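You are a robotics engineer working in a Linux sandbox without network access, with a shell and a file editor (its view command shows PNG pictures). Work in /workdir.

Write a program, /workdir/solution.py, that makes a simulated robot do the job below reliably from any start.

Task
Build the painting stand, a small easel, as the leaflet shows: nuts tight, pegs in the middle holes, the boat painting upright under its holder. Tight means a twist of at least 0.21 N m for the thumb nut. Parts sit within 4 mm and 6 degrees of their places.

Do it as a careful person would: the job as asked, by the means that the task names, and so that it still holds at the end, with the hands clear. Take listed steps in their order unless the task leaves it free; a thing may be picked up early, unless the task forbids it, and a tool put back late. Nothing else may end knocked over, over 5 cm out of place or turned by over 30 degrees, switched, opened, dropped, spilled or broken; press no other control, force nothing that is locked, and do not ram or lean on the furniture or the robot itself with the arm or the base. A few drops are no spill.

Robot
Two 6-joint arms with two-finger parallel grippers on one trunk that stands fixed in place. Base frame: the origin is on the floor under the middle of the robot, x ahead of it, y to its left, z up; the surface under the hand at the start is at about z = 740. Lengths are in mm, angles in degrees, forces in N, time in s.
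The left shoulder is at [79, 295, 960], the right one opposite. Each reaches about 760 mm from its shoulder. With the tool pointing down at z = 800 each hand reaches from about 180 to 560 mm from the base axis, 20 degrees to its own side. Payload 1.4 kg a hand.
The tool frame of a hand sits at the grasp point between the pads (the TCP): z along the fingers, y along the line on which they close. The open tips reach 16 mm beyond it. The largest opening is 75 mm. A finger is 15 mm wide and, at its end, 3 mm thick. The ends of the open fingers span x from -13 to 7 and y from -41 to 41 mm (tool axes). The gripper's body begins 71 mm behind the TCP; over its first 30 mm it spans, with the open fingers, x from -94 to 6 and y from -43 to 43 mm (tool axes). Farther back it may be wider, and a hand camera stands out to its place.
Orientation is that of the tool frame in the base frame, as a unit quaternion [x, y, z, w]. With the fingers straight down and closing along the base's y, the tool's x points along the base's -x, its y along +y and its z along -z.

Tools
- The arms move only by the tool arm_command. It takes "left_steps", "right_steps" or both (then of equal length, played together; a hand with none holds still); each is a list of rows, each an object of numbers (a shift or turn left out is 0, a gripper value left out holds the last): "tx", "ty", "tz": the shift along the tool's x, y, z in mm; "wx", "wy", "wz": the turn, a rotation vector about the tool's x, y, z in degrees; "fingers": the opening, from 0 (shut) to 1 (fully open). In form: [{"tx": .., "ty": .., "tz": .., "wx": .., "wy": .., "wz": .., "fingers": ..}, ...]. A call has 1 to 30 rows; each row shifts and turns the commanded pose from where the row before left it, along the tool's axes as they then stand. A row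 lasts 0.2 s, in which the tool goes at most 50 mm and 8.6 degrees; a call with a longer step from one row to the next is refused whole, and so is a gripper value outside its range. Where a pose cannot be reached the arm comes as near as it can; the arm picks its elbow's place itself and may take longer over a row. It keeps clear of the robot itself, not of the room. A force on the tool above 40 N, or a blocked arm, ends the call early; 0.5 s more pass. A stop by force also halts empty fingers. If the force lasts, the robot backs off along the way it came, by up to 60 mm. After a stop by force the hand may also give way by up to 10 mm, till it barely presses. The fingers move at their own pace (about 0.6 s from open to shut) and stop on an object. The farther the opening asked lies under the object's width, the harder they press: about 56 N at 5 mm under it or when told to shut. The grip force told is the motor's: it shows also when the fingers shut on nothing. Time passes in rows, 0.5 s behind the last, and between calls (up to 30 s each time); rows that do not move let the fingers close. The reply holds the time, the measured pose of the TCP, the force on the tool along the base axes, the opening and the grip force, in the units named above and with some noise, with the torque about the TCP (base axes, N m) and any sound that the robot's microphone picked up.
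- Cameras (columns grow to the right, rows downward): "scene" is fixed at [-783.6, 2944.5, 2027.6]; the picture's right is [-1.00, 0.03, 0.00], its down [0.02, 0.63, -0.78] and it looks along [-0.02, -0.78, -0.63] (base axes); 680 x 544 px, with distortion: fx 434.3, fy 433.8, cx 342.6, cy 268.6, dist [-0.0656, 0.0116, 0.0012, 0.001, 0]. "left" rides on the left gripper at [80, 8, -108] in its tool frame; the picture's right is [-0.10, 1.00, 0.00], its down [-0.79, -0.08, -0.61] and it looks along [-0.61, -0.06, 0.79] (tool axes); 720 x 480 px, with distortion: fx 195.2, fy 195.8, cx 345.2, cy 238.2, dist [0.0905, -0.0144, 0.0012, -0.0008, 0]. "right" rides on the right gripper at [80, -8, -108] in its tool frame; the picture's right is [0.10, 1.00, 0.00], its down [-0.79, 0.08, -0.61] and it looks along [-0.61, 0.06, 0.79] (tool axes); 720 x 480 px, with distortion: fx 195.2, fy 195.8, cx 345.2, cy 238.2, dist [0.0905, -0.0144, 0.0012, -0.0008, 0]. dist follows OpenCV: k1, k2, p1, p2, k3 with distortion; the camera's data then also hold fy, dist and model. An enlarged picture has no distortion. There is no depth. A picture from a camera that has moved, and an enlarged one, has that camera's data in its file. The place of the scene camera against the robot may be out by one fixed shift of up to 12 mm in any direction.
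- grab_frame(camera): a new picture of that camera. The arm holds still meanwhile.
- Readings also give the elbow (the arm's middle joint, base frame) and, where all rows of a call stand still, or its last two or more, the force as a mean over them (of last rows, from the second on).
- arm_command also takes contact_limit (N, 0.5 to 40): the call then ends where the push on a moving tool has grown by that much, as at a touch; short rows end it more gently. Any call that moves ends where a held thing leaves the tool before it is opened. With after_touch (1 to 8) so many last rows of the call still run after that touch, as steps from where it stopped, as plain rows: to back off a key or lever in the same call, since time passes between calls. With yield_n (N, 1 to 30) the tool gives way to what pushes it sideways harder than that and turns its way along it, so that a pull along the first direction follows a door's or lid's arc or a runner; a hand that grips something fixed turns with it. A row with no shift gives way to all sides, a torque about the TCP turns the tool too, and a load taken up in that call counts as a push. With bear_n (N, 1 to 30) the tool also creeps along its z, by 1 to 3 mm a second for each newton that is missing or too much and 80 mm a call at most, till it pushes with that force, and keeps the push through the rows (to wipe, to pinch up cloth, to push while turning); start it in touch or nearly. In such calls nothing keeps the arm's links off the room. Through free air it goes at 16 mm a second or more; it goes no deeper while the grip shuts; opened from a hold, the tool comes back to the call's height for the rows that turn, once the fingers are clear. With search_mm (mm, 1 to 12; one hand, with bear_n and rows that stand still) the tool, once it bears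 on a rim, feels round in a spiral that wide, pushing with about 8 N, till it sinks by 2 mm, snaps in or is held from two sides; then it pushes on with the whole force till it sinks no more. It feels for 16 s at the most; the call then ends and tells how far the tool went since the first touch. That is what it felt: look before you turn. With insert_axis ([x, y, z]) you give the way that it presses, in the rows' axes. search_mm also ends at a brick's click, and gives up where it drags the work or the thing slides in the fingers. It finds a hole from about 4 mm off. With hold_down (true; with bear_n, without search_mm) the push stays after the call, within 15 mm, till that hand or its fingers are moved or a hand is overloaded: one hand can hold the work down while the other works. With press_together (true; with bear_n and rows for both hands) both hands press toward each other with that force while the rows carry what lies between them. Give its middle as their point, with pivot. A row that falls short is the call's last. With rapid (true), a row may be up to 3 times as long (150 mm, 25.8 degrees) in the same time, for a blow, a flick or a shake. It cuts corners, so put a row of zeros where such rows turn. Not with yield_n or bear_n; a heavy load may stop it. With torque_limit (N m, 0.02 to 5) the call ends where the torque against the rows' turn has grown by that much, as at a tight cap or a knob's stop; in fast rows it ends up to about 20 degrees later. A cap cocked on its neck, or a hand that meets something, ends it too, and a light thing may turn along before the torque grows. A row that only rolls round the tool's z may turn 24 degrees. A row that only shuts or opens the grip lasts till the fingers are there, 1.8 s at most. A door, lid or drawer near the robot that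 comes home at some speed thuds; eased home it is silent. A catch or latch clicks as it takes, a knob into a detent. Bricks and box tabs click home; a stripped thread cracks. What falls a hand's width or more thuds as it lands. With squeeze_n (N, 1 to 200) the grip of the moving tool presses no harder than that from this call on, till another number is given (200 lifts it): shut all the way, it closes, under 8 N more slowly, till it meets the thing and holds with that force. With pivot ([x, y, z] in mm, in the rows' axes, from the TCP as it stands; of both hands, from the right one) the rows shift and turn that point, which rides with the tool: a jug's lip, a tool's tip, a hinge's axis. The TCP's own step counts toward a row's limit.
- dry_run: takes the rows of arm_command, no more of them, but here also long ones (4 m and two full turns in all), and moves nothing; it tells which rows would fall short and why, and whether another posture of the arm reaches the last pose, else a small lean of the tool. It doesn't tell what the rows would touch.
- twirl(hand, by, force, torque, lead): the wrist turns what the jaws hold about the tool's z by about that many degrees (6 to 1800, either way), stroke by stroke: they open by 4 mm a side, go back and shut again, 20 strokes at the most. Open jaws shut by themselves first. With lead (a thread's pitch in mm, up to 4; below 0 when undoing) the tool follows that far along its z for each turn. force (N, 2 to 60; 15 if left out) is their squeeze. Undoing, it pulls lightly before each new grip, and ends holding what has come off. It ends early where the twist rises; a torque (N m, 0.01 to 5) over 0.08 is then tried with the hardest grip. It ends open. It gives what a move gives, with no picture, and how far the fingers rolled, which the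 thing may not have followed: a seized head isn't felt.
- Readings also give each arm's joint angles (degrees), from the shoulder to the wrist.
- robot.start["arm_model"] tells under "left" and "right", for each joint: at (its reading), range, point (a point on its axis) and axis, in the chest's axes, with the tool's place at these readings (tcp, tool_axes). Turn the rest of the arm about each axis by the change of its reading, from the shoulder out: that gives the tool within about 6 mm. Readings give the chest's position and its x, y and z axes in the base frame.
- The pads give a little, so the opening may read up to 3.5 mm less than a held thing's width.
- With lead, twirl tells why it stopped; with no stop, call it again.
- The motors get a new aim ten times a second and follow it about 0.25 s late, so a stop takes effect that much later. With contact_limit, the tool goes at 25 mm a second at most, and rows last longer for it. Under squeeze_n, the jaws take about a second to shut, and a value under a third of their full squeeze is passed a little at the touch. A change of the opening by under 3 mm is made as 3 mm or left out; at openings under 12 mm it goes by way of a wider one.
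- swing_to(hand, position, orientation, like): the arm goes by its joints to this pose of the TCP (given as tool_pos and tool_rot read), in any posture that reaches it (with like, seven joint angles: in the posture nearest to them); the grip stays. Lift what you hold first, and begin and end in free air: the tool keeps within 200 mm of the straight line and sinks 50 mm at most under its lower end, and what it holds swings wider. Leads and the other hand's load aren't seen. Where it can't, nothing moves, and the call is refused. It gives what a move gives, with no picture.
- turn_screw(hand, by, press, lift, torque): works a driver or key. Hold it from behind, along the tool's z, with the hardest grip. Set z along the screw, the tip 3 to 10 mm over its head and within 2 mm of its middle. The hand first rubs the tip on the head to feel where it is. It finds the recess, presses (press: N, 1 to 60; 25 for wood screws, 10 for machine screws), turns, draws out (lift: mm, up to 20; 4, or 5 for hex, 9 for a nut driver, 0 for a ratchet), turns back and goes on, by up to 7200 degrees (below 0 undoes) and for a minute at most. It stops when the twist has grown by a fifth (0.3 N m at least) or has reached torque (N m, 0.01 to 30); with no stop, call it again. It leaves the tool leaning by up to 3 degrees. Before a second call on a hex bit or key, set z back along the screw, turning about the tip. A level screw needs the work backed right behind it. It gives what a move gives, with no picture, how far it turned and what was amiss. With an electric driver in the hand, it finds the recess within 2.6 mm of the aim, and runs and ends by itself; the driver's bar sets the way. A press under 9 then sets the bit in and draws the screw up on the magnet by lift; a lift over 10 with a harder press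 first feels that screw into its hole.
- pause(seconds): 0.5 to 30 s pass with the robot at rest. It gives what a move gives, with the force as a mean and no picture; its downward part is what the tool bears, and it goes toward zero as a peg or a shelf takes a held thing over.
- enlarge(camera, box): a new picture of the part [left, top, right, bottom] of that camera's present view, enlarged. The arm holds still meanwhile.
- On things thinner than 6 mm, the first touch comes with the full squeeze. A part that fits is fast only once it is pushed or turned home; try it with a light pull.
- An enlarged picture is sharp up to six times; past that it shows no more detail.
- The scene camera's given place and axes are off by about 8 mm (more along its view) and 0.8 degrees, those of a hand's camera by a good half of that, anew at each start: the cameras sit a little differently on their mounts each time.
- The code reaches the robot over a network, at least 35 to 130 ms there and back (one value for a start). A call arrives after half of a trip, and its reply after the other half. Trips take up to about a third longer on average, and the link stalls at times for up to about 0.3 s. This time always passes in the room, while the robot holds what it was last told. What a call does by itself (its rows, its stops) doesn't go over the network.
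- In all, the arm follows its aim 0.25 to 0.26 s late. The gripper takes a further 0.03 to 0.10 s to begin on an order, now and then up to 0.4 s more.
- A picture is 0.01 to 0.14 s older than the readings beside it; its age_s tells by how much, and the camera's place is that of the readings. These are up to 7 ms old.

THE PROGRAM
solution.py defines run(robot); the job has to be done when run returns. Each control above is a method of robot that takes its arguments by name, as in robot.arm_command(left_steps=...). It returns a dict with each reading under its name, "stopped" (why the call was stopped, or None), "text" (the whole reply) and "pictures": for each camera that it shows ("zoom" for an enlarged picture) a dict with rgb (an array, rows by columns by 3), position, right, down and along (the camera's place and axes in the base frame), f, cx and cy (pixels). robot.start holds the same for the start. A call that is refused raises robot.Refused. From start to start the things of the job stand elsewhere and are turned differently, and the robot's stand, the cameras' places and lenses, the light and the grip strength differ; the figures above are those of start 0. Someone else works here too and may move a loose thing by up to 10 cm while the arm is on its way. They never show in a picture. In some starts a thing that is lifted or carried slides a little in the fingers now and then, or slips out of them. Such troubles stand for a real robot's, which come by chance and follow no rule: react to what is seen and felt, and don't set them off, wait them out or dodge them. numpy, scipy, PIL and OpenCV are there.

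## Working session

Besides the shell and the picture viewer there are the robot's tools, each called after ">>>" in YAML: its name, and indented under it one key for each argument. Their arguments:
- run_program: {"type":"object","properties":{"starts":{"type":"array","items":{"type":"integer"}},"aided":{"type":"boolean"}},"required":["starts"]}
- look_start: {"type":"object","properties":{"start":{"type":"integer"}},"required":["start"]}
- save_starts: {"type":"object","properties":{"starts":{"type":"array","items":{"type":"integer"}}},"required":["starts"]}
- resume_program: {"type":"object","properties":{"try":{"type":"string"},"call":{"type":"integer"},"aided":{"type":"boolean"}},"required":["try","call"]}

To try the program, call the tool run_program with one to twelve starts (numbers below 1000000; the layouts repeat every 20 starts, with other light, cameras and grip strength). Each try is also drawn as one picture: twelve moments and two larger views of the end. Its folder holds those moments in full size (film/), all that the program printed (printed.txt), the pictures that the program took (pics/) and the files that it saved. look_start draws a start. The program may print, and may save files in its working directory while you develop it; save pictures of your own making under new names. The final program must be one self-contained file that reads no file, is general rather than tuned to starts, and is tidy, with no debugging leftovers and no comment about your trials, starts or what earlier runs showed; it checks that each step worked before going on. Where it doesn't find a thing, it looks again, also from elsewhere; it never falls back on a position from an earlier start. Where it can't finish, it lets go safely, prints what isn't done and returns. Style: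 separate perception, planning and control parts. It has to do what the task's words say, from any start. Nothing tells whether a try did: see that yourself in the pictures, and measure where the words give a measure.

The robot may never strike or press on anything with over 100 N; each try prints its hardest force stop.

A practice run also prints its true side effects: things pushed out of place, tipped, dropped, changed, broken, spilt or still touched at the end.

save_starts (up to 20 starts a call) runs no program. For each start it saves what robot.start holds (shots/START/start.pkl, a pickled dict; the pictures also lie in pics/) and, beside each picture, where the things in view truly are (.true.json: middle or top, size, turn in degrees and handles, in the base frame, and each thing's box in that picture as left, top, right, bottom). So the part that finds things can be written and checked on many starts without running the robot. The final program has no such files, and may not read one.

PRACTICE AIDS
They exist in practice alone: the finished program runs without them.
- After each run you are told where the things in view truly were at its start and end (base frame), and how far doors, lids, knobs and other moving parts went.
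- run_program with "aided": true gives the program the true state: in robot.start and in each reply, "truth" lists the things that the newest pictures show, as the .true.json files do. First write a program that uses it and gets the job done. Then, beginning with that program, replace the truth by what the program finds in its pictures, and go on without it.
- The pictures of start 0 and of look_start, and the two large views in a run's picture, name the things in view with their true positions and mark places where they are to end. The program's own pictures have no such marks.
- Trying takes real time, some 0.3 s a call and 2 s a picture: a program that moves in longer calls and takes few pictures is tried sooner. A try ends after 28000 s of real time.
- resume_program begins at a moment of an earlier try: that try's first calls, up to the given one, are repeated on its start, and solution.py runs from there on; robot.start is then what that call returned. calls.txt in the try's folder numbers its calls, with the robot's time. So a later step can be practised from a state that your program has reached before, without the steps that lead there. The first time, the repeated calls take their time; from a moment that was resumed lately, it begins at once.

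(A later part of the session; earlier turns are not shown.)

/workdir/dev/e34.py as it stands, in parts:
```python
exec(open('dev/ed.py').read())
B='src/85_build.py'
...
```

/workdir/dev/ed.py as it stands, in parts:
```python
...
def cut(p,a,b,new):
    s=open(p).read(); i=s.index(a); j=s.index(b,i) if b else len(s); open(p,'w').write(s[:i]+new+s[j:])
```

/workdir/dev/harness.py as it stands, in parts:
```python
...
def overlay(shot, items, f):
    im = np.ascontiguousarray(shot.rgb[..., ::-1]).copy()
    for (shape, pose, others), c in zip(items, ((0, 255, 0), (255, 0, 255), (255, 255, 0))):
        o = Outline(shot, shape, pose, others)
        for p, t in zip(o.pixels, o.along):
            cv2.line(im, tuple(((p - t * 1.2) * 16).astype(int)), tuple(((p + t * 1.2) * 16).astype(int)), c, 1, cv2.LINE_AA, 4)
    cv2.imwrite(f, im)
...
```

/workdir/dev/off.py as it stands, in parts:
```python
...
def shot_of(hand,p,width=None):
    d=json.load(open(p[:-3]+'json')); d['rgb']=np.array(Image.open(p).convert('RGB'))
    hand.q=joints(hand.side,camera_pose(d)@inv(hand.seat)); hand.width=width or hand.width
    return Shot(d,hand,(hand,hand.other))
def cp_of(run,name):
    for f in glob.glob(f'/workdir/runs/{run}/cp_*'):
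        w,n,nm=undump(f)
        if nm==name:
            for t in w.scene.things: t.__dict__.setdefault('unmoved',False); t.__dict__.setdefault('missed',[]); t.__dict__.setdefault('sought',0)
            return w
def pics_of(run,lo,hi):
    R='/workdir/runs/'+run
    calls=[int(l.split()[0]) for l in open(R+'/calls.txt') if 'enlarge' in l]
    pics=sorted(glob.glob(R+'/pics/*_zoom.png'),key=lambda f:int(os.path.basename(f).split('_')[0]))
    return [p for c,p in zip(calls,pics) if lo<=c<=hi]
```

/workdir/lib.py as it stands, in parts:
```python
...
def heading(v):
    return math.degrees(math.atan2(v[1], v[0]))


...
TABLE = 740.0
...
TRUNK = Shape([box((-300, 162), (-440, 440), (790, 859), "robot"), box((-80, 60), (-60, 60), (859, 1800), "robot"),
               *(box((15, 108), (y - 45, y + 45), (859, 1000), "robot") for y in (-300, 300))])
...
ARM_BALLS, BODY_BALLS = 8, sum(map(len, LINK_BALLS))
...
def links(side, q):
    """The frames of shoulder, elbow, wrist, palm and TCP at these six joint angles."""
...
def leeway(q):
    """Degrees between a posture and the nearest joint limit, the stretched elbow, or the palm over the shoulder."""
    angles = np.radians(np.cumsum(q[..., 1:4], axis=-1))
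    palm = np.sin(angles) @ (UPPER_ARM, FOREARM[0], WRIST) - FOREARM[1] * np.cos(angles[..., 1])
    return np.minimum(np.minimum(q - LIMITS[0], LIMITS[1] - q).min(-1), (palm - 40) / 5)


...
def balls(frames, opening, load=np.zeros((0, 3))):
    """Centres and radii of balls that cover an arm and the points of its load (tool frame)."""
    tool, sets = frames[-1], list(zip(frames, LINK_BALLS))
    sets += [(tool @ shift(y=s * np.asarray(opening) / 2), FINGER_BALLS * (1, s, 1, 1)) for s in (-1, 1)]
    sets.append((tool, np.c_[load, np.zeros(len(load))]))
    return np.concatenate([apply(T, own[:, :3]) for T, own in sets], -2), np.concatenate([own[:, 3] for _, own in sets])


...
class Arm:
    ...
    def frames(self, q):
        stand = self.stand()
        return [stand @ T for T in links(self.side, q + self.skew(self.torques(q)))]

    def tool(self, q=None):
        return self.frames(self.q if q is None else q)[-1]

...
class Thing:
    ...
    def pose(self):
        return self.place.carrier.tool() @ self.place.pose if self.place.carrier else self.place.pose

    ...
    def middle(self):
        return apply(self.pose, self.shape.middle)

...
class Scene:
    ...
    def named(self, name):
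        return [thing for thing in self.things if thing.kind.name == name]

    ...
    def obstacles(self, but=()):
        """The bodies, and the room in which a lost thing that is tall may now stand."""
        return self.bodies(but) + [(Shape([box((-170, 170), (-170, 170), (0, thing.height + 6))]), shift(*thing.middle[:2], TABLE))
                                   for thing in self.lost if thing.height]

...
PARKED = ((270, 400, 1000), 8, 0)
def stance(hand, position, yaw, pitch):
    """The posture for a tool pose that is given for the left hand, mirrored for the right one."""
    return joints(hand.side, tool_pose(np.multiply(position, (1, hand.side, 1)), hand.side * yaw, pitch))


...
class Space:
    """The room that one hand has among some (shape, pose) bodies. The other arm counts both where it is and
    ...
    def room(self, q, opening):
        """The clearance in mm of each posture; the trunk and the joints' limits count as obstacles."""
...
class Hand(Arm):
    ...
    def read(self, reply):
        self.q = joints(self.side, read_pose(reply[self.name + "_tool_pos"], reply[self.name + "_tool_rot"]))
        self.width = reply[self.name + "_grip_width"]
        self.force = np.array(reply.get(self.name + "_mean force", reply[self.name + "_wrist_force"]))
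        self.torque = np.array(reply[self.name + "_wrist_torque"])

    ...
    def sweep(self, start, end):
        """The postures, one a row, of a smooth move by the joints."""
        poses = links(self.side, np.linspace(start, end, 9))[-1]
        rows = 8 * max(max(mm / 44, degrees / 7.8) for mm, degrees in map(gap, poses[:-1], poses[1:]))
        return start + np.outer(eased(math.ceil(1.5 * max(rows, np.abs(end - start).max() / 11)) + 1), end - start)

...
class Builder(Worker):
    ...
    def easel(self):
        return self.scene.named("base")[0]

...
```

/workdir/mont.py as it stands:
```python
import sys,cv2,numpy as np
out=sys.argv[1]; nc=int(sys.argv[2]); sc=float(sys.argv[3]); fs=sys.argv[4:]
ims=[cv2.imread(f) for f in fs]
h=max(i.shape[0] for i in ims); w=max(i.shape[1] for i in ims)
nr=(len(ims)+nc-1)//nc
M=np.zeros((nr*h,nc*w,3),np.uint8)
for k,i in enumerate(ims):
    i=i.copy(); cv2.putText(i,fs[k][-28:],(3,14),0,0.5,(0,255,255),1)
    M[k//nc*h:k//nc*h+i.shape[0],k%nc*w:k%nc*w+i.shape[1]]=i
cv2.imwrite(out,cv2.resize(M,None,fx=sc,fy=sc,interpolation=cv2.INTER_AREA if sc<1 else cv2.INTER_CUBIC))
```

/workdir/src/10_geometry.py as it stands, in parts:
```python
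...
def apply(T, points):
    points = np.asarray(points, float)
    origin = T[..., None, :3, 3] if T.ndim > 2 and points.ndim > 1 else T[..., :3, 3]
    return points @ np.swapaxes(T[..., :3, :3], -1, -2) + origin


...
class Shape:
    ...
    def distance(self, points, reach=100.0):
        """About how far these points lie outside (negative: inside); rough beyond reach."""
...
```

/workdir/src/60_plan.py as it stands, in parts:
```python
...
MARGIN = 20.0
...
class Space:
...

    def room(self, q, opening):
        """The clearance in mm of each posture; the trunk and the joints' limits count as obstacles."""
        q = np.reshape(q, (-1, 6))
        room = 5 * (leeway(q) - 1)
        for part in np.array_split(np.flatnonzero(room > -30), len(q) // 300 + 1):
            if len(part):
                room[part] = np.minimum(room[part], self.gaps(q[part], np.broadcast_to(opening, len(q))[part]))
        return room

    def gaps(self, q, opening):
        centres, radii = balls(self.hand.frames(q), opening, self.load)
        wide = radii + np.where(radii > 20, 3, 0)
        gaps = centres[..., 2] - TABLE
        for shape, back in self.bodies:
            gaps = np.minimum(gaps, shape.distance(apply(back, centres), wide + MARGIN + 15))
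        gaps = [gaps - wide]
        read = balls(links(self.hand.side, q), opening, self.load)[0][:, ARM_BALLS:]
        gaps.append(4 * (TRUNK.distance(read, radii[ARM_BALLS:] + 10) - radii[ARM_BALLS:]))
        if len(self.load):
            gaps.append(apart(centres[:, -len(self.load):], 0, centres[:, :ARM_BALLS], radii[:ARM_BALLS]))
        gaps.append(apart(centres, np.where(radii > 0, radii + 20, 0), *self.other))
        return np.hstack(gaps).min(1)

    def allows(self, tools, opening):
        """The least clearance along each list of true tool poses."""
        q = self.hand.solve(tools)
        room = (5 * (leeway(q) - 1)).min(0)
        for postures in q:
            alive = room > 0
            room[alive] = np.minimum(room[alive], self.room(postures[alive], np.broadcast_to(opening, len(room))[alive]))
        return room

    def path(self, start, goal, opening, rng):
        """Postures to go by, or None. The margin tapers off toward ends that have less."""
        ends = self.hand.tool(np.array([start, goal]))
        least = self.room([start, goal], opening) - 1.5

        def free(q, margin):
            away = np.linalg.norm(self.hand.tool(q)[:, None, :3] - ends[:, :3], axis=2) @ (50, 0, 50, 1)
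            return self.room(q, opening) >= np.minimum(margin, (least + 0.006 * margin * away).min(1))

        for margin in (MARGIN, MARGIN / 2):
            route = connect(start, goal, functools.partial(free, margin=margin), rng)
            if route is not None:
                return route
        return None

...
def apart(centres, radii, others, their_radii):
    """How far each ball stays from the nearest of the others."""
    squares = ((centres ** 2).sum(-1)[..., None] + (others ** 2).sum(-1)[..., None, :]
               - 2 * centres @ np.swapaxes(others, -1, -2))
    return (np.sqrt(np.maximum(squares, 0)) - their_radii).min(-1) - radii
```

View /workdir/runs/075_start157/film.png

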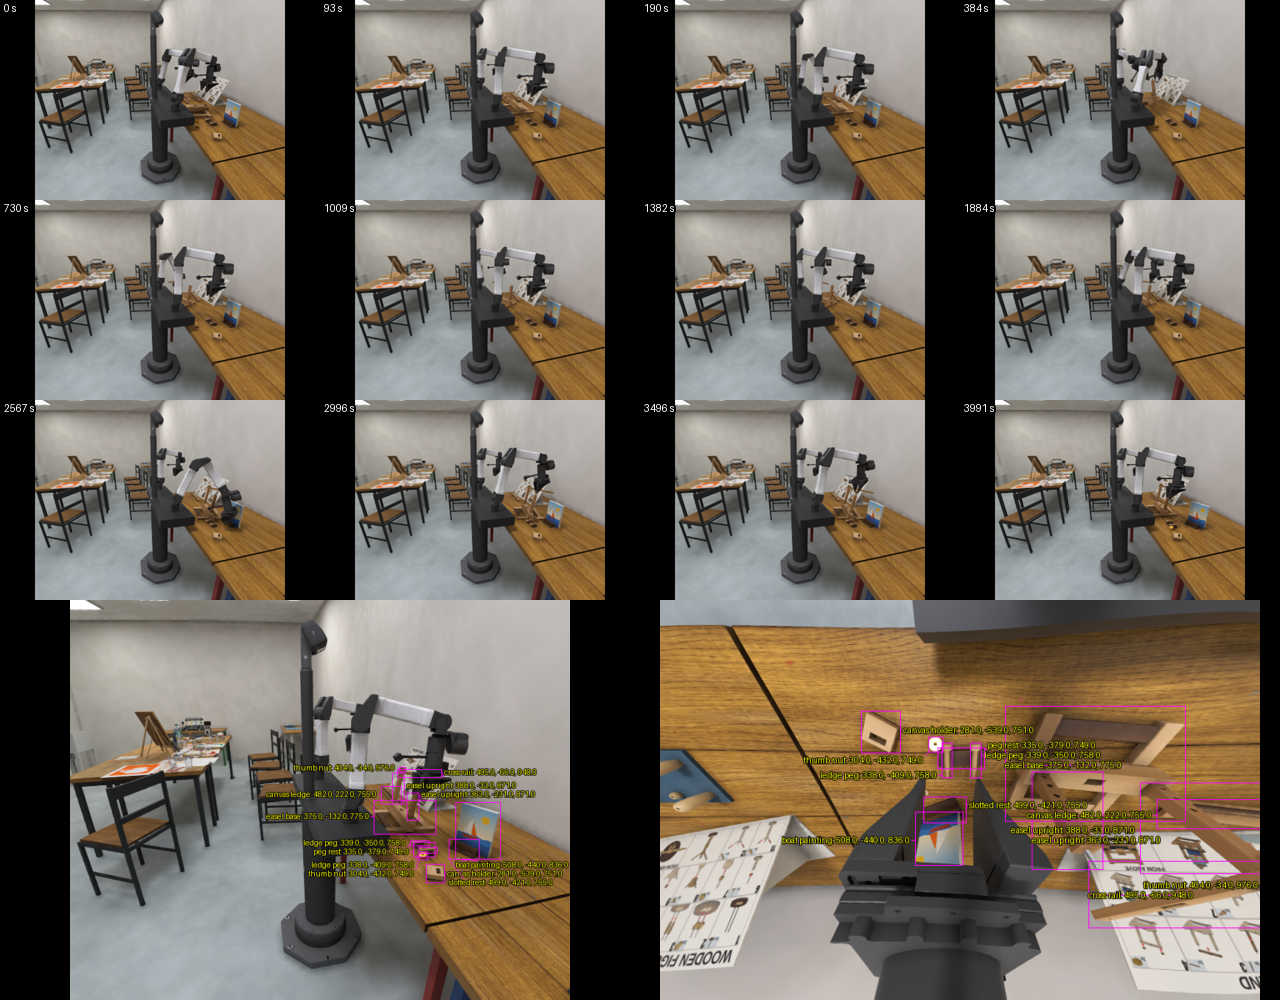

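```bash
cd /workdir && awk '/CP right upright/{f=1} /CP rail/{f=0} f' runs/075_start157/log.txt | cut -c1-170; R=runs/075_start157; python3 mont.py v/a.png 3 0.7 $R/s38.jpg $R/s42.jpg $R/s45.jpg $R/s50.jpg $R/s51.jpg $R/s55.jpg $R/s59.jpg $R/s82.jpg $R/s83.jpg
```

```text
CP right upright call=192 t=254
[192] take rail left m=6.1 last=True at [380. 266. 759.] z=[-1. -6. -8.] w=24.0 skew=0
  s28 l rail 0.53/220 [ 6.6 -0.6  1.  -0.1  0.1  0.3] x6 
  colours 0.64
  s29 l rail* 0.41/141 [-3.3 -0.1  0.8 -0.5 -0.4 -0.4] x2 
  width 23.1
  s30 l rail* 0.30/172 [-3.3  0.1 -0.5 -0.2 -0.1 -0. ] rail* 0.10/148 [-1.3 -0.1  5.9 -0.1  4.   0.1] x-1 NO
  along rail 96 0.26 [10 10  4  3  3  4  7 11 17 15 22 16 21 21 21 24 26]
  s31 l base 0.75/134 [-1.6 -0.4  0.3  0.2  0.2  0.1] rail* 0.18/163 [ 0.   0.1 -0.3 -0.4 -0.2 -0.1] rail* 0.12/160 [-0.8  0.1  5.9  0.1  3.8  0. ] x1 NO
  s32 r base 0.44/355 [ 0.4 -0.7  0.8 -0.6 -0.2 -0.1] rail* 0.84/228 [-1.9 -1.3 -0.7 -1.5  0.1 -0.1] x4 
  s33 r base 0.65/762 [1.6 0.6 0.3 0.3 0.  0. ] rail* 0.28/205 [ 0.2 -1.9 -0.6  0.2 -0.   0.3] rail* 0.30/203 [ 1.  -2.6 -0.9  0.1 -0.1  0.5] x4 NO
  s34 r base 0.57/642 [ 0.5 -0.7 -0.1 -0.2  0.  -0. ] rail* 0.45/217 [-0.2  1.  -0.4  0.1  0.4 -0.2] x4 
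    [-0.2 -0.  20.5] 0 [2.3 3.4 0.7]
    [ 0.3 -0.2 17.1] 0 [2.4 2.9 0.4]
    [ 0.   0.1 15.8] 0 [1.6 2.6 1.4]
    [-3.3 -1.2 10.2] 2 [-0.4  1.   1.2]
    [-2.6 -0.3  2.7] 1 [2.9 3.7 0.7]
    [-0.6  1.3  0.7] 0 [0.9 1.8 0.3]
    [0.2 0.9 0.9] 0 [1.9 3.  2. ]
    [-0.4 -0.3 -0.3] 2 [-2.7 -1.5 -0.8]
    [-0.1 -0.4 -0.2] 1 [-1.6 -0.5 -0.3]
    [-0.  -0.3 -0.6] 3 [-2.4 -2.6 -0.5]
    [-0.1 -0.6 -1. ] 5 [1.2 2.2 6.5]
  s35 l rail* 0.22/170 [-0.4  0.2  0.4 -0.1 -0.6  0.4] rail* 0.30/168 [-1.5  0.4 -0.3  0.9 -0.3  0.1] x-1 NO
  along rail 72 0.3 [ 6 10  6  5  7  7 10 15 26 12 26 29 26 28 30 28 26]
  s36 l base 0.62/213 [-1.8  0.7  0.6  0.1  0.1 -0.2] rail* 0.23/171 [-0.4  0.3 -0.1 -0.3 -1.   0.3] rail* 0.26/172 [-0.3  0.3 -0.6  0.5 -1.3  0.3] x1 NO
  s37 r base 0.62/431 [ 1.  -1.1 -0.6  0.2 -0.1  0.4] rail* 0.42/206 [-2.3 -3.6 -1.   0.6 -0.2  0.3] x7 
  pushed -0.1 
  s38 l base 0.60/270 [-1.2  3.6 -1.9  0.1  0.1  0.1] rail 0.45/212 [ 0.8 -3.3 -0.8 -0.  -0.1  0.2] x4 
result rail [ 0.2 -0.2  0.7] [ 0.1 -0.   0. ]
```

View /workdir/v/a.png

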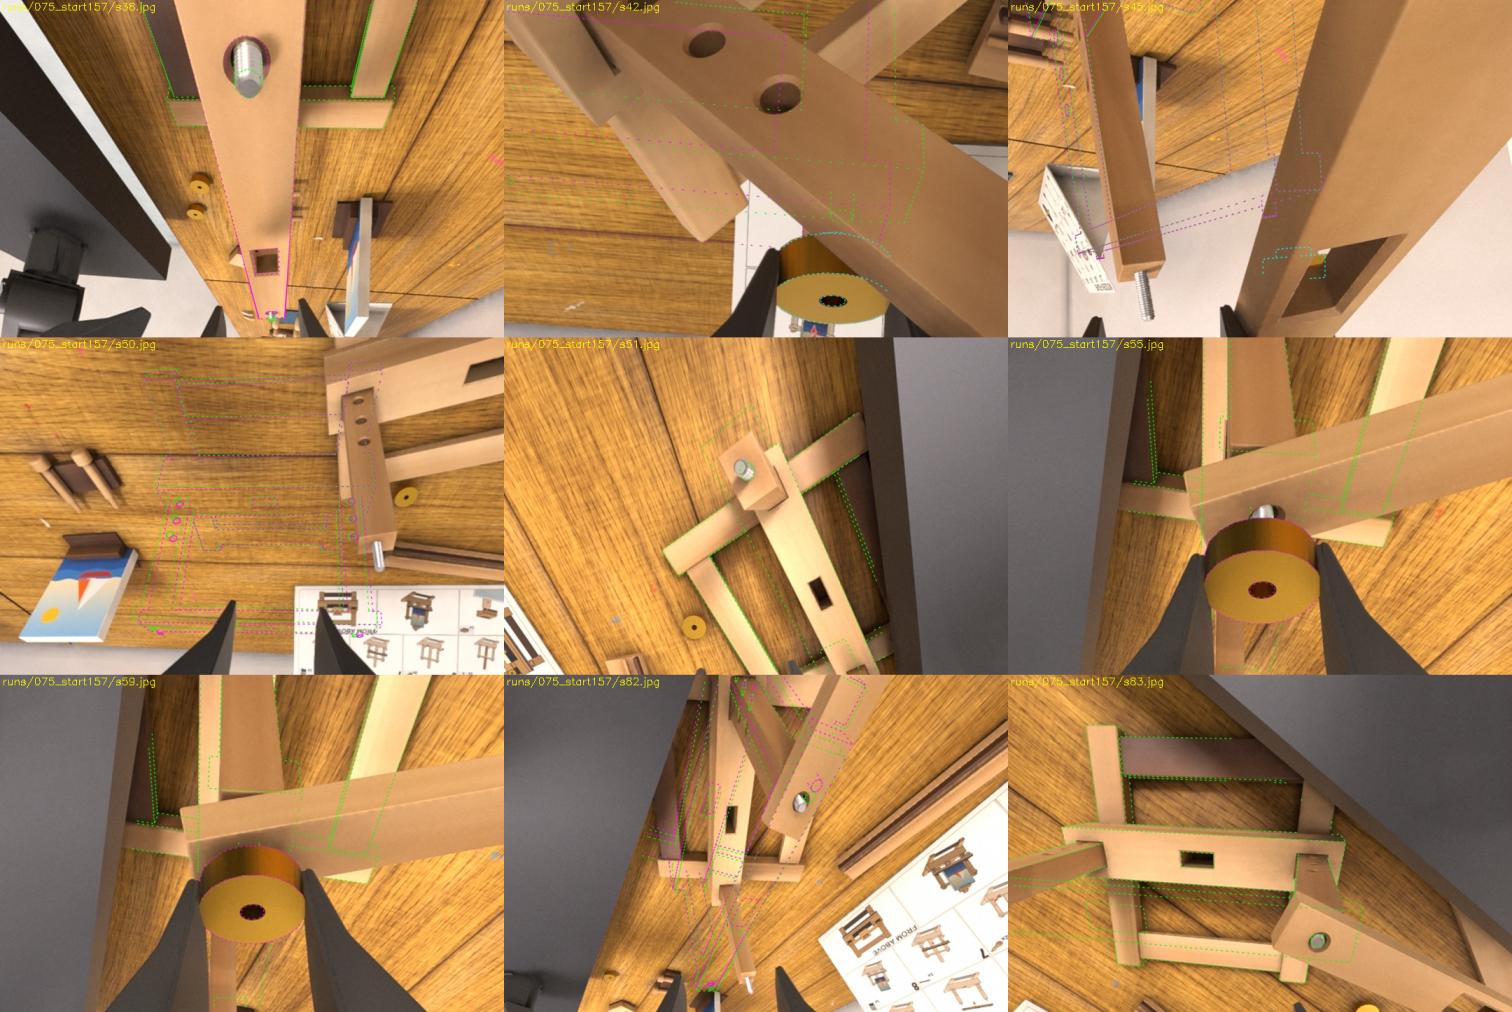

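```bash
cd /workdir && R=runs/075_start157; sed -n '240,272p' $R/calls.txt | tr '\n' ';'; python3 - <<'E'
import os
os.chdir('/workdir/dev'); exec(open('off.py').read())
calls=[l.split() for l in open('/workdir/runs/075_start157/calls.txt')]
cm=[int(c[0]) for c in calls if c[-1]=='arm_command']
L=np.loadtxt('/workdir/runs/075_start157/lead.txt')
print(len(cm),len(L))
w=cp_of('075_start157','rail'); print(w.easel.pose[:3,3], heading(w.easel.pose[:3,0]))
for c,l in zip(cm,L):
    if 238<=c<=275:
        h=w.hands[int(l[0]<0)]
        print(c,h.name,h.tool(l[1:7])[:3,3].round(),l[1:7].round(),l[7:13],l[13:16])
ps=pics_of('075_start157', 246, 266); print(ps)
os.chdir('/workdir'); os.system('python3 mont.py v/a.png 3 0.6 '+' '.join(ps))
E
```

```text
240 324.1 s dry_run;241 326.8 s arm_command;242 326.8 s enlarge;243 328.3 s arm_command;244 330.3 s arm_command;245 330.3 s enlarge;246 331.7 s pause;247 332.8 s dry_run;248 337.8 s arm_command;249 338.3 s dry_run;250 344.9 s arm_command;251 347.2 s arm_command;252 347.2 s enlarge;253 347.5 s dry_run;254 349.1 s arm_command;255 350.2 s arm_command;256 351.1 s arm_command;257 352.3 s arm_command;258 354.2 s arm_command;259 354.3 s enlarge;260 354.6 s dry_run;261 360.0 s arm_command;262 360.0 s enlarge;263 364.0 s arm_command;264 364.9 s arm_command;265 365.9 s arm_command;266 366.6 s arm_command;267 367.4 s arm_command;268 368.1 s arm_command;269 368.9 s arm_command;270 368.9 s enlarge;271 373.1 s arm_command;272 374.4 s arm_command;2473 2453
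[354.6 -87.1 738.6] -89.89003347579856
241 right [ 234. -324.  778.] [-25.   3. 156.  23.  58. -93.] [-0.5  0.1 -0.2  0.2  0.2 -0.3] [-3.5  1.   2.9]
243 right [ 235. -321.  767.] [-24.   6. 157.  18.  58. -92.] [-0.4  0.2 -0.1 -0.1  0.3 -0.1] [-0.1  2.3  0.8]
244 right [ 236. -320.  761.] [-24.   8. 158.  15.  58. -91.] [-0.2  0.3 -0.3  0.3  0.5 -0.2] [-1.1 -0.7  1.6]
248 right [ 235. -319.  761.] [-24.   8. 158.  16.  58. -91.] [-0.2  0.1 -0.4  0.2  0.5 -0.2] [ 0.1 -0.9  0.4]
250 right [ 233. -318.  804.] [-24.  -5. 154.  32.  58. -91.] [-0.3  0.1 -0.8  0.4  0.5 -0.2] [ 0.6 -1.3 -3.9]
251 right [ 384.    2. 1019.] [ 38.  23.  69.  61.  75. -16.] [ 0.8  1.4 -0.1  2.6 -1.6  0.6] [-2.1 -5.  -1.9]
254 right [ 363.   13. 1014.] [ 47.  29.  60.  74. 104.  46.] [ 0.7  0.8  1.   0.  -0.1  0.1] [ 0.7 -4.3  2.2]
255 right [ 364.   13. 1012.] [ 47.  29.  60.  73. 104.  46.] [ 0.6  0.9  1.5 -0.  -0.1 -0.3] [ 1.9 -2.4  3.3]
256 right [ 365.   14. 1009.] [ 47.  29.  61.  73. 105.  46.] [ 0.6  1.1  1.3  0.8 -0.3 -0.4] [5.2 0.5 6.2]
257 right [ 365.   12. 1007.] [ 47.  29.  61.  73. 105.  46.] [ 0.6  1.1  1.2  1.1 -0.7 -0.6] [-1.8 -8.1 -0.4]
258 right [ 365.   12. 1007.] [ 47.  29.  61.  73. 105.  46.] [ 0.6  1.2  1.2  1.3 -0.8 -0.7] [-2.4 -7.6  0.2]
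261 right [ 365.   13. 1007.] [ 47.  29.  61.  73. 105.  45.] [ 0.6  1.3  1.1  1.9 -1.  -0.6] [ 1.6 -3.   3.5]
263 right [ 364.   12. 1006.] [ 47.  29.  61.  73. 105.  45.] [ 0.6  0.9  1.7  1.5 -1.  -0.7] [-0.3 -6.3  1.7]
264 right [355.  -5. 984.] [ 40.  25.  73.  64.  73. -15.] [ 0.1 -0.5 -0.2 -0.8 -1.1 -0.1] [ 1.3 -1.  -0.7]
265 right [359.  -3. 995.] [ 39.  24.  72.  64.  73. -15.] [ 0.1 -1.  -0.2 -2.3 -0.7  0.1] [-3.6 -3.8 -3. ]
266 right [ 365.    1. 1005.] [ 39.  23.  71.  63.  72. -15.] [ 0.2 -0.7 -0.2 -2.5 -0.4  0.3] [-1.  -4.2 -1.4]
267 right [ 366.    2. 1006.] [ 39.  24.  71.  62.  72. -15.] [ 0.2 -0.8  0.2 -2.9 -0.1  0.4] [-1.4 -2.7 -1.7]
268 right [ 368.    3. 1007.] [ 39.  24.  71.  62.  73. -15.] [ 0.3 -0.9  0.6 -3.2 -0.1  0.6] [-0.3 -3.3 -0.9]
269 left [ 274.   12. 1023.] [ 71.  -5. 112.  36. 141.  49.] [-0.   0.4 -0.6  0.5  0.1 -0.2] [1.1 3.1 0. ]
271 left [ 286.   67. 1025.] [ 36. -27. 132.  17.  67.  -6.] [-1.2  0.6  0.1 -2.1  5.5 -2.2] [-9.4 -2.4  5.5]
272 left [ 307.   93. 1132.] [ 36. -15.  92.  64.  98.  87.] [-1.2  1.2 -1.3  2.2 -5.9 -1.5] [-2.5  3.5 -7.8]
273 left [ 363.  109. 1004.] [  9.  -4. 124.  31.  20. -99.] [-0.5  1.7 -1.6  3.7 -0.3 -3.4] [-0.6 -0.8  1.2]
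274 left [ 363.  109. 1004.] [  9.  -4. 124.  31.  20. -99.] [-0.5  0.6 -0.6  0.6 -0.3 -0.6] [-0.1  0.2  1.1]
275 left [265. 397. 996.] [-22.   0. 101.  79.  90. -15.] [-0.3  0.6 -1.4  1.   0.2 -0.1] [5.  0.  2.5]
['/workdir/runs/075_start157/pics/286_zoom.png', '/workdir/runs/075_start157/pics/293_zoom.png', '/workdir/runs/075_start157/pics/297_zoom.png']
```

View /workdir/v/a.png

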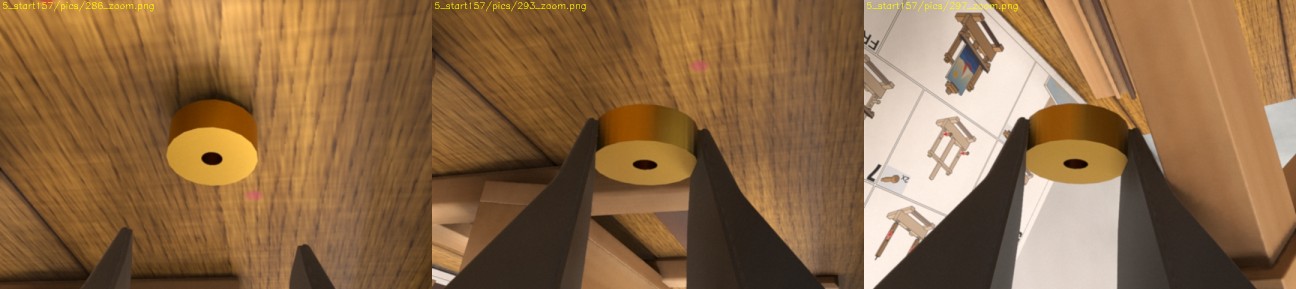

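```bash
cd /workdir/dev && cat > q1.py <<'E'
exec(open('off.py').read())
w=cp_of('075_start157','rail')
ps=pics_of('075_start157', 246, 271)
for k,p in enumerate(ps):
    s=shot_of(w.hands[1],p,43 if k==0 else 26)
    overlay(s,[(w.easel.shape,w.easel.pose,s.robot)],f'/workdir/v/o{k}.jpg')
    print(w.hands[1].tool()[:3,3], w.hands[1].q)
print([(t.kind.name,t.middle.round()) for t in w.scene.things])
print(w.hands[0].q, w.hands[0].tool()[:3,3])
E
python3 q1.py; cd ..; python3 mont.py v/a.png 2 0.9 v/o0.jpg v/o1.jpg v/o2.jpg v/o3.jpg; ls runs/075_start157/film
```

```text
[ 232.8 -329.2  805.8] [ -26.1   -1.4  150.5   38.    59.2 -102.3]
[ 232.9 -317.5  804.4] [-23.4  -4.9 154.2  32.2  57.9 -90.5]
[ 383.6    1.8 1018.4] [ 38.3  23.5  68.9  61.1  74.6 -15.6]
[ 364.1   11.9 1006.5] [ 46.7  29.3  60.9  73.1 104.4  45.3]
[('base', array([355., -88., 858.])), ('leaflet', array([647., 170., 873.])), ('painting', array([ 486., -395.,  836.])), ('painting rest', array([ 486., -396.,  755.])), ('mast', array([184., 230., 746.])), ('ledge', array([479., 215., 754.])), ('peg rest', array([ 348., -348.,  749.])), ('peg', array([ 349., -317.,  758.])), ('peg', array([ 357., -378.,  758.])), ('holder', array([ 277., -536.,  751.])), ('nut', array([ 238., -313.,  747.])), ('nut', array([ 211., -382.,  747.]))]
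[ 40.3  33.7  57.2  64.7  54.3 -37.3] [ 371.6  -59.  1012.3]
00_0s.png
01_93s.png
02_190s.png
03_384s.png
04_730s.png
05_1009s.png
06_1382s.png
07_1884s.png
08_2567s.png
09_2996s.png
10_3496s.png
11_3991s.png
```

View /workdir/v/a.png

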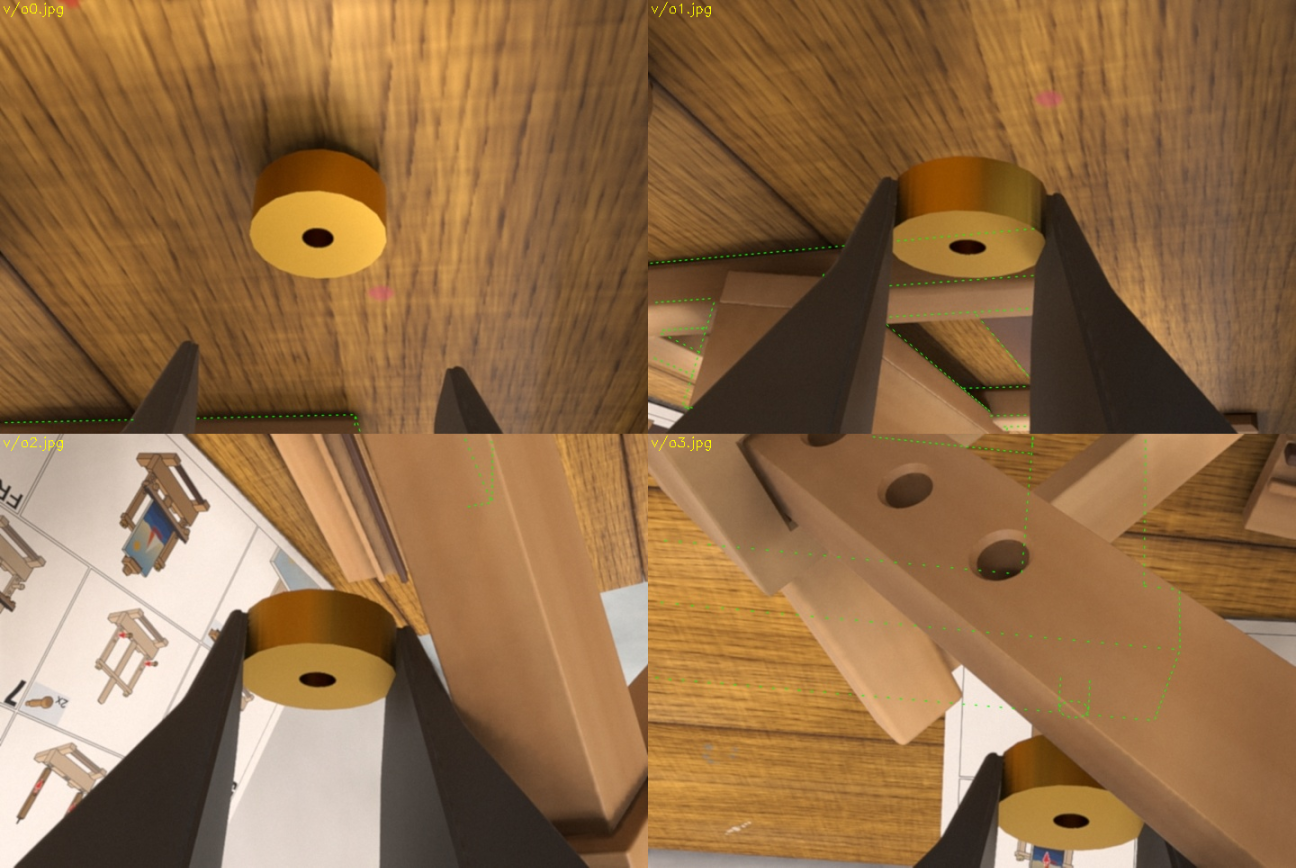

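```bash
cd /workdir && ls runs/075_start157 | grep -v '^s[0-9]' | head -20; sed -n 140,175p src/60_plan.py; grep -n "def balls" -B32 -A22 src/30_arm.py
```

```text
calls.txt
cp_164.2_316.6.pkl
cp_1805.1_258.3.pkl
cp_254.0_316.6.pkl
cp_331.7_371.5.pkl
cp_55.2_271.3.pkl
cp_84.9_271.2.pkl
cp_87.2_271.2.pkl
film
film.png
lead.txt
log.txt
pics
printed.txt
solution.py
        shoots = tips[stems, None] + ways[:, None] * np.arange(1, 17)[:, None]
        grown = np.cumprod(free(shoots.reshape(-1, 6)).reshape(len(aims), -1), axis=1).sum(1)
        fresh = [there[stem] + [shoot[n * 3 // 4]] for stem, shoot, n in zip(stems, shoots, grown) if n > 1]
        there.extend(fresh)
    return None


def shortened(route, free):
    """The postures of a route after its first, without those that can be left out."""
    if len(route) == 1:
        return []
    k = next((k for k in range(len(route) - 1, 1, -1) if passable(route[0], route[k], free)), 1)
    return [route[k], *shortened(route[k:], free)]


def apart(centres, radii, others, their_radii):
    """How far each ball stays from the nearest of the others."""
    squares = ((centres ** 2).sum(-1)[..., None] + (others ** 2).sum(-1)[..., None, :]
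               - 2 * centres @ np.swapaxes(others, -1, -2))
    return (np.sqrt(np.maximum(squares, 0)) - their_radii).min(-1) - radii
46-
47-
48-def joints(side, tool):
49-    """The joint angles, elbow up, that give this pose of the TCP; beyond reach the elbow is straight."""
50-    palm = apply(tool, (-HAND[0], 0, -HAND[1])) - (60, 300 * side, 960)
51-    yaw = np.arctan2(palm[..., 1], palm[..., 0])
52-    turned = turn(Z, -np.degrees(yaw)) @ tool
53-    pitch = np.arctan2(turned[..., 0, 2], -turned[..., 2, 2])
54-    sway = np.arcsin(np.clip(turned[..., 1, 2], -1, 1))
55-    far = np.hypot(palm[..., 0], palm[..., 1]) - 20 - WRIST * np.sin(pitch)
56-    high = palm[..., 2] + WRIST * np.cos(pitch)
57-    a, b = UPPER_ARM, math.hypot(*FOREARM)
58-    c = np.clip(np.hypot(far, high), 30, a + b - 1e-6)
59-    lift = np.arctan2(far, high) - np.arccos((a * a + c * c - b * b) / (2 * a * c))
60-    bend = np.pi - np.arccos((a * a + b * b - c * c) / (2 * a * b)) + math.atan2(FOREARM[1], FOREARM[0])
61-    roll = np.arctan2(turned[..., 1, 0], turned[..., 1, 1])
62-    return np.degrees(np.stack([-side * yaw, lift, bend, np.pi - pitch - lift - bend,
63-                                np.pi / 2 + side * sway, -side * roll], -1))
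64-
65-
66-def leeway(q):
67-    """Degrees between a posture and the nearest joint limit, the stretched elbow, or the palm over the shoulder."""
68-    angles = np.radians(np.cumsum(q[..., 1:4], axis=-1))
69-    palm = np.sin(angles) @ (UPPER_ARM, FOREARM[0], WRIST) - FOREARM[1] * np.cos(angles[..., 1])
70-    return np.minimum(np.minimum(q - LIMITS[0], LIMITS[1] - q).min(-1), (palm - 40) / 5)
71-
72-
73-def reachable(q):
74-    """The nearest posture that keeps within the joints' limits."""
75-    return np.clip(q, LIMITS[0] + 1, LIMITS[1] - 1)
76-
77-
78:def balls(frames, opening, load=np.zeros((0, 3))):
79-    """Centres and radii of balls that cover an arm and the points of its load (tool frame)."""
80-    tool, sets = frames[-1], list(zip(frames, LINK_BALLS))
81-    sets += [(tool @ shift(y=s * np.asarray(opening) / 2), FINGER_BALLS * (1, s, 1, 1)) for s in (-1, 1)]
82-    sets.append((tool, np.c_[load, np.zeros(len(load))]))
83-    return np.concatenate([apply(T, own[:, :3]) for T, own in sets], -2), np.concatenate([own[:, 3] for _, own in sets])
84-
85-
86-@functools.lru_cache(maxsize=None)
87-def gripper(opening):
88-    """The shapes of the two fingers and of the gripper's body, in the tool frame."""
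89-    sections = [(16, -5, 0, 2.1), (-9.5, -24.5, 0, 6), (-48, -75, 2.6, 21.2)]
90-    rims = [[(x, opening / 2 + y, z) for x in (back, 7) for y in (inner, outer)] for z, back, inner, outer in sections]
91-    fingers = [Solid(np.array(a + b) * (1, s, 1), "robot") for a, b in zip(rims, rims[1:]) for s in (-1, 1)]
92-    slides = [box((-95, 9), (s * opening / 2, s * (opening / 2 + 29)), (-66, -45), "robot") for s in (-1, 1)]
93-    return Shape(fingers), Shape([*slides, box((-94, 9), (-45, 45), (-88, -66), "robot"),
94-                                  box((-74, -14), (-30, 30), (-200, -88), "robot")])
```

```bash
cd /workdir/dev && cat > q1.py <<'E'
exec(open('off.py').read())
w=cp_of('075_start157','rail')
L,R=w.hands
L.q=stance(L,*PARKED); L.width=40
R.q=np.array([-23.4,-4.9,154.2,32.2,57.9,-90.5]); R.width=26; R.aim=R.q
goal=np.array([38.3,23.5,68.9,61.1,74.6,-15.6])
nut=w.scene.named('nut')[0]
sp=Space(R,w.scene.obstacles(but=(nut,)))
print(sp.room([R.q,goal],26))
for seed in range(6):
    path=sp.path(R.q,goal,26,np.random.default_rng(seed))
    cs=[R.q,*path]
    way=np.vstack([R.sweep(a,b) for a,b in zip(cs,cs[1:])])
    print(len(path),len(way),sp.room(way,26).round().astype(int).tolist())
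    if seed==0: print(np.round(cs)); print(R.tool(way)[:,:3,3].round())
E
python3 q1.py
```

```text
[-34.5  29.1]
2 24 [-24, 5, 41, 38, 36, 35, 20, 7, 10, 0, 0, 20, 36, 59, 79, 96, 108, 117, 119, 111, 89, 61, 37, 29]
[[-23.  -5. 154.  32.  58. -90.]
 [ 31.   4.  77.  58.  72. -20.]
 [ 38.  24.  69.  61.  75. -16.]]
[[ 236. -318.  806.]
 [ 244. -318.  811.]
 [ 256. -317.  818.]
 [ 272. -315.  829.]
 [ 291. -310.  843.]
 [ 311. -302.  860.]
 [ 332. -289.  879.]
 [ 352. -273.  901.]
 [ 369. -252.  925.]
 [ 383. -228.  951.]
 [ 393. -202.  977.]
 [ 398. -176. 1002.]
 [ 400. -150. 1027.]
 [ 398. -126. 1049.]
 [ 394. -105. 1069.]
 [ 389.  -88. 1086.]
 [ 384.  -75. 1099.]
 [ 380.  -67. 1107.]
 [ 379.  -64. 1110.]
 [ 380.  -57. 1101.]
 [ 384.  -40. 1080.]
 [ 385.  -21. 1052.]
 [ 385.   -5. 1029.]
 [ 384.    2. 1018.]]
2 22 [-23, 11, 42, 39, 37, 30, 15, 0, -1, 3, 10, 21, 31, 37, 35, 36, 36, 38, 36, 37, 32, 29]
3 23 [-3, 44, 44, 43, 41, 36, 38, 25, 9, 7, -2, -2, 5, 15, 21, 25, 35, 35, 37, 36, 35, 31, 29]
2 23 [-23, 10, 43, 40, 35, 34, 21, 5, 4, 10, 15, 27, 36, 36, 36, 37, 41, 43, 41, 37, 37, 32, 29]
3 23 [1, 43, 41, 40, 39, 35, 38, 26, 12, 3, 1, -2, 2, 14, 23, 26, 36, 36, 42, 44, 40, 34, 29]
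2 22 [-22, 12, 41, 38, 36, 29, 14, -3, -4, 3, 6, 19, 27, 34, 36, 35, 35, 37, 36, 35, 31, 29]
```

```bash
cd /workdir && cp -r src src_v14 && python3 - <<'E'
exec(open('dev/ed.py').read())
cut('src/60_plan.py','    def room(self, q, opening):','    def allows(','''    def gaps(self, q, opening):
        """For each posture, its clearance in mm from each obstacle; the trunk and the joints' limits count as such."""
        centres, radii = balls(self.hand.frames(q), opening, self.load)
        wide = radii + np.where(radii > 20, 3, 0)
        gaps = [centres[..., 2] - TABLE - wide, 5 * (leeway(q) - 1)[:, None]]
        gaps += [shape.distance(apply(back, centres), wide + MARGIN + 15) - wide for shape, back in self.bodies]
        read = balls(links(self.hand.side, q), opening, self.load)[0][:, ARM_BALLS:]
        gaps.append(4 * (TRUNK.distance(read, radii[ARM_BALLS:] + 10) - radii[ARM_BALLS:]))
        if len(self.load):
            gaps.append(apart(centres[:, -len(self.load):], 0, centres[:, :ARM_BALLS], radii[:ARM_BALLS]))
        gaps.append(apart(centres, np.where(radii > 0, radii + 20, 0), *self.other))
        return np.stack([each.min(1) for each in gaps], 1)

    def room(self, q, opening):
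        """The least clearance of each posture."""
        q = np.reshape(q, (-1, 6))
        room = 5 * (leeway(q) - 1)
        for part in np.array_split(np.flatnonzero(room > -30), len(q) // 300 + 1):
            if len(part):
                room[part] = self.gaps(q[part], np.broadcast_to(opening, len(q))[part]).min(1)
        return room

''')
cut('src/60_plan.py','    def path(self, start','        for margin in (MARGIN','''    def path(self, start, goal, opening, rng):
        """Postures to go by, or None. The margin from an obstacle tapers off toward an end that has less from it."""
        ends = np.array([start, goal])
        tools, least = self.hand.tool(ends), self.gaps(ends, opening) - 1.5

        def free(q, margin):
            away = np.linalg.norm(self.hand.tool(q)[:, None, :3] - tools[:, :3], axis=2) @ (50, 0, 50, 1)
            return (self.gaps(q, opening) >= np.minimum(margin, (least + 0.006 * margin * away[..., None]).min(1))).all(1)

''')
E
cat dev/ed.py; sed -n 30,85p src/60_plan.py; grep -n "\.gaps(" src/*.py; grep -n "def distance" -A22 src/10_geometry.py
```

```text
import os; os.chdir('/workdir')
def sub(p,a,b,n=1):
    s=open(p).read(); assert a in s,(p,a); open(p,'w').write(s.replace(a,b,n))
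def cut(p,a,b,new):
    s=open(p).read(); i=s.index(a); j=s.index(b,i) if b else len(s); open(p,'w').write(s[:i]+new+s[j:])

def backed(tool, mm):
    return shift(*np.moveaxis(way_out(tool) * mm, -1, 0)) @ tool


class Space:
    """The room that one hand has among some (shape, pose) bodies. The other arm counts both where it is and
    where it is bound for; in a plan for later it is parked, with room to come out and watch."""

    def __init__(self, hand, bodies, load=NO_LOAD, later=False):
        self.hand, self.load, other = hand, load, hand.other
        self.bodies = [(shape, inv(pose)) for shape, pose in bodies]
        centres, radii = balls(other.frames(np.array([stance(other, *PARKED)] if later else [other.q, *other.bound])), other.width)
        self.other = np.vstack(centres), np.tile(radii + 15 * later, len(centres))

    def gaps(self, q, opening):
        """For each posture, its clearance in mm from each obstacle; the trunk and the joints' limits count as such."""
        centres, radii = balls(self.hand.frames(q), opening, self.load)
        wide = radii + np.where(radii > 20, 3, 0)
        gaps = [centres[..., 2] - TABLE - wide, 5 * (leeway(q) - 1)[:, None]]
        gaps += [shape.distance(apply(back, centres), wide + MARGIN + 15) - wide for shape, back in self.bodies]
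        read = balls(links(self.hand.side, q), opening, self.load)[0][:, ARM_BALLS:]
        gaps.append(4 * (TRUNK.distance(read, radii[ARM_BALLS:] + 10) - radii[ARM_BALLS:]))
        if len(self.load):
            gaps.append(apart(centres[:, -len(self.load):], 0, centres[:, :ARM_BALLS], radii[:ARM_BALLS]))
        gaps.append(apart(centres, np.where(radii > 0, radii + 20, 0), *self.other))
        return np.stack([each.min(1) for each in gaps], 1)

    def room(self, q, opening):
        """The least clearance of each posture."""
        q = np.reshape(q, (-1, 6))
        room = 5 * (leeway(q) - 1)
        for part in np.array_split(np.flatnonzero(room > -30), len(q) // 300 + 1):
            if len(part):
                room[part] = self.gaps(q[part], np.broadcast_to(opening, len(q))[part]).min(1)
        return room

    def allows(self, tools, opening):
        """The least clearance along each list of true tool poses."""
        q = self.hand.solve(tools)
        room = (5 * (leeway(q) - 1)).min(0)
        for postures in q:
            alive = room > 0
            room[alive] = np.minimum(room[alive], self.room(postures[alive], np.broadcast_to(opening, len(room))[alive]))
        return room

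    def path(self, start, goal, opening, rng):
        """Postures to go by, or None. The margin from an obstacle tapers off toward an end that has less from it."""
        ends = np.array([start, goal])
        tools, least = self.hand.tool(ends), self.gaps(ends, opening) - 1.5

        def free(q, margin):
            away = np.linalg.norm(self.hand.tool(q)[:, None, :3] - tools[:, :3], axis=2) @ (50, 0, 50, 1)
            return (self.gaps(q, opening) >= np.minimum(margin, (least + 0.006 * margin * away[..., None]).min(1))).all(1)

        for margin in (MARGIN, MARGIN / 2):
src/60_plan.py:64:                room[part] = self.gaps(q[part], np.broadcast_to(opening, len(q))[part]).min(1)
src/60_plan.py:79:        tools, least = self.hand.tool(ends), self.gaps(ends, opening) - 1.5
src/60_plan.py:83:            return (self.gaps(q, opening) >= np.minimum(margin, (least + 0.006 * margin * away[..., None]).min(1))).all(1)
164:    def distance(self, points, reach=100.0):
165-        """About how far these points lie outside (negative: inside); rough beyond reach."""
166-        distance = np.linalg.norm(np.maximum(np.abs(points - self.middle) - self.size / 2, 0), axis=-1)
167-        near = distance < reach
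168-        parts = (part @ self.planes[:, :3].T + self.planes[:, 3] for part in np.array_split(points[near], near.sum() // 4000 + 1))
169-        beyond = np.concatenate([np.maximum.reduceat(part, self.first_planes, axis=1).min(1) for part in parts])
170-        distance[near] = np.where(distance[near] > 0, np.maximum(beyond, distance[near]), beyond)
171-        return distance
172-
173-    def cast(self, eye, rays):
174-        """Where rays from the eye first meet the shape: (share of the ray, solid, normal)."""
175-        slope = rays @ self.planes[:, :3].T
176-        slope[np.abs(slope) < 1e-9] = 1e-9
177-        cross = -(self.planes[:, :3] @ eye + self.planes[:, 3]) / slope
178-        entries = np.where(slope < 0, cross, -np.inf)
179-        enter = np.maximum.reduceat(entries, self.first_planes, axis=1)
180-        leave = np.minimum.reduceat(np.where(slope > 0, cross, np.inf), self.first_planes, axis=1)
181-        enter[(enter > leave) | (enter < 0)] = np.inf
182-        share = enter.min(1)
183-        face = (entries == share[:, None]).argmax(1)
184-        return share, enter.argmin(1), self.planes[face, :3]
185-
186-    def joined(self, other, pose):
```

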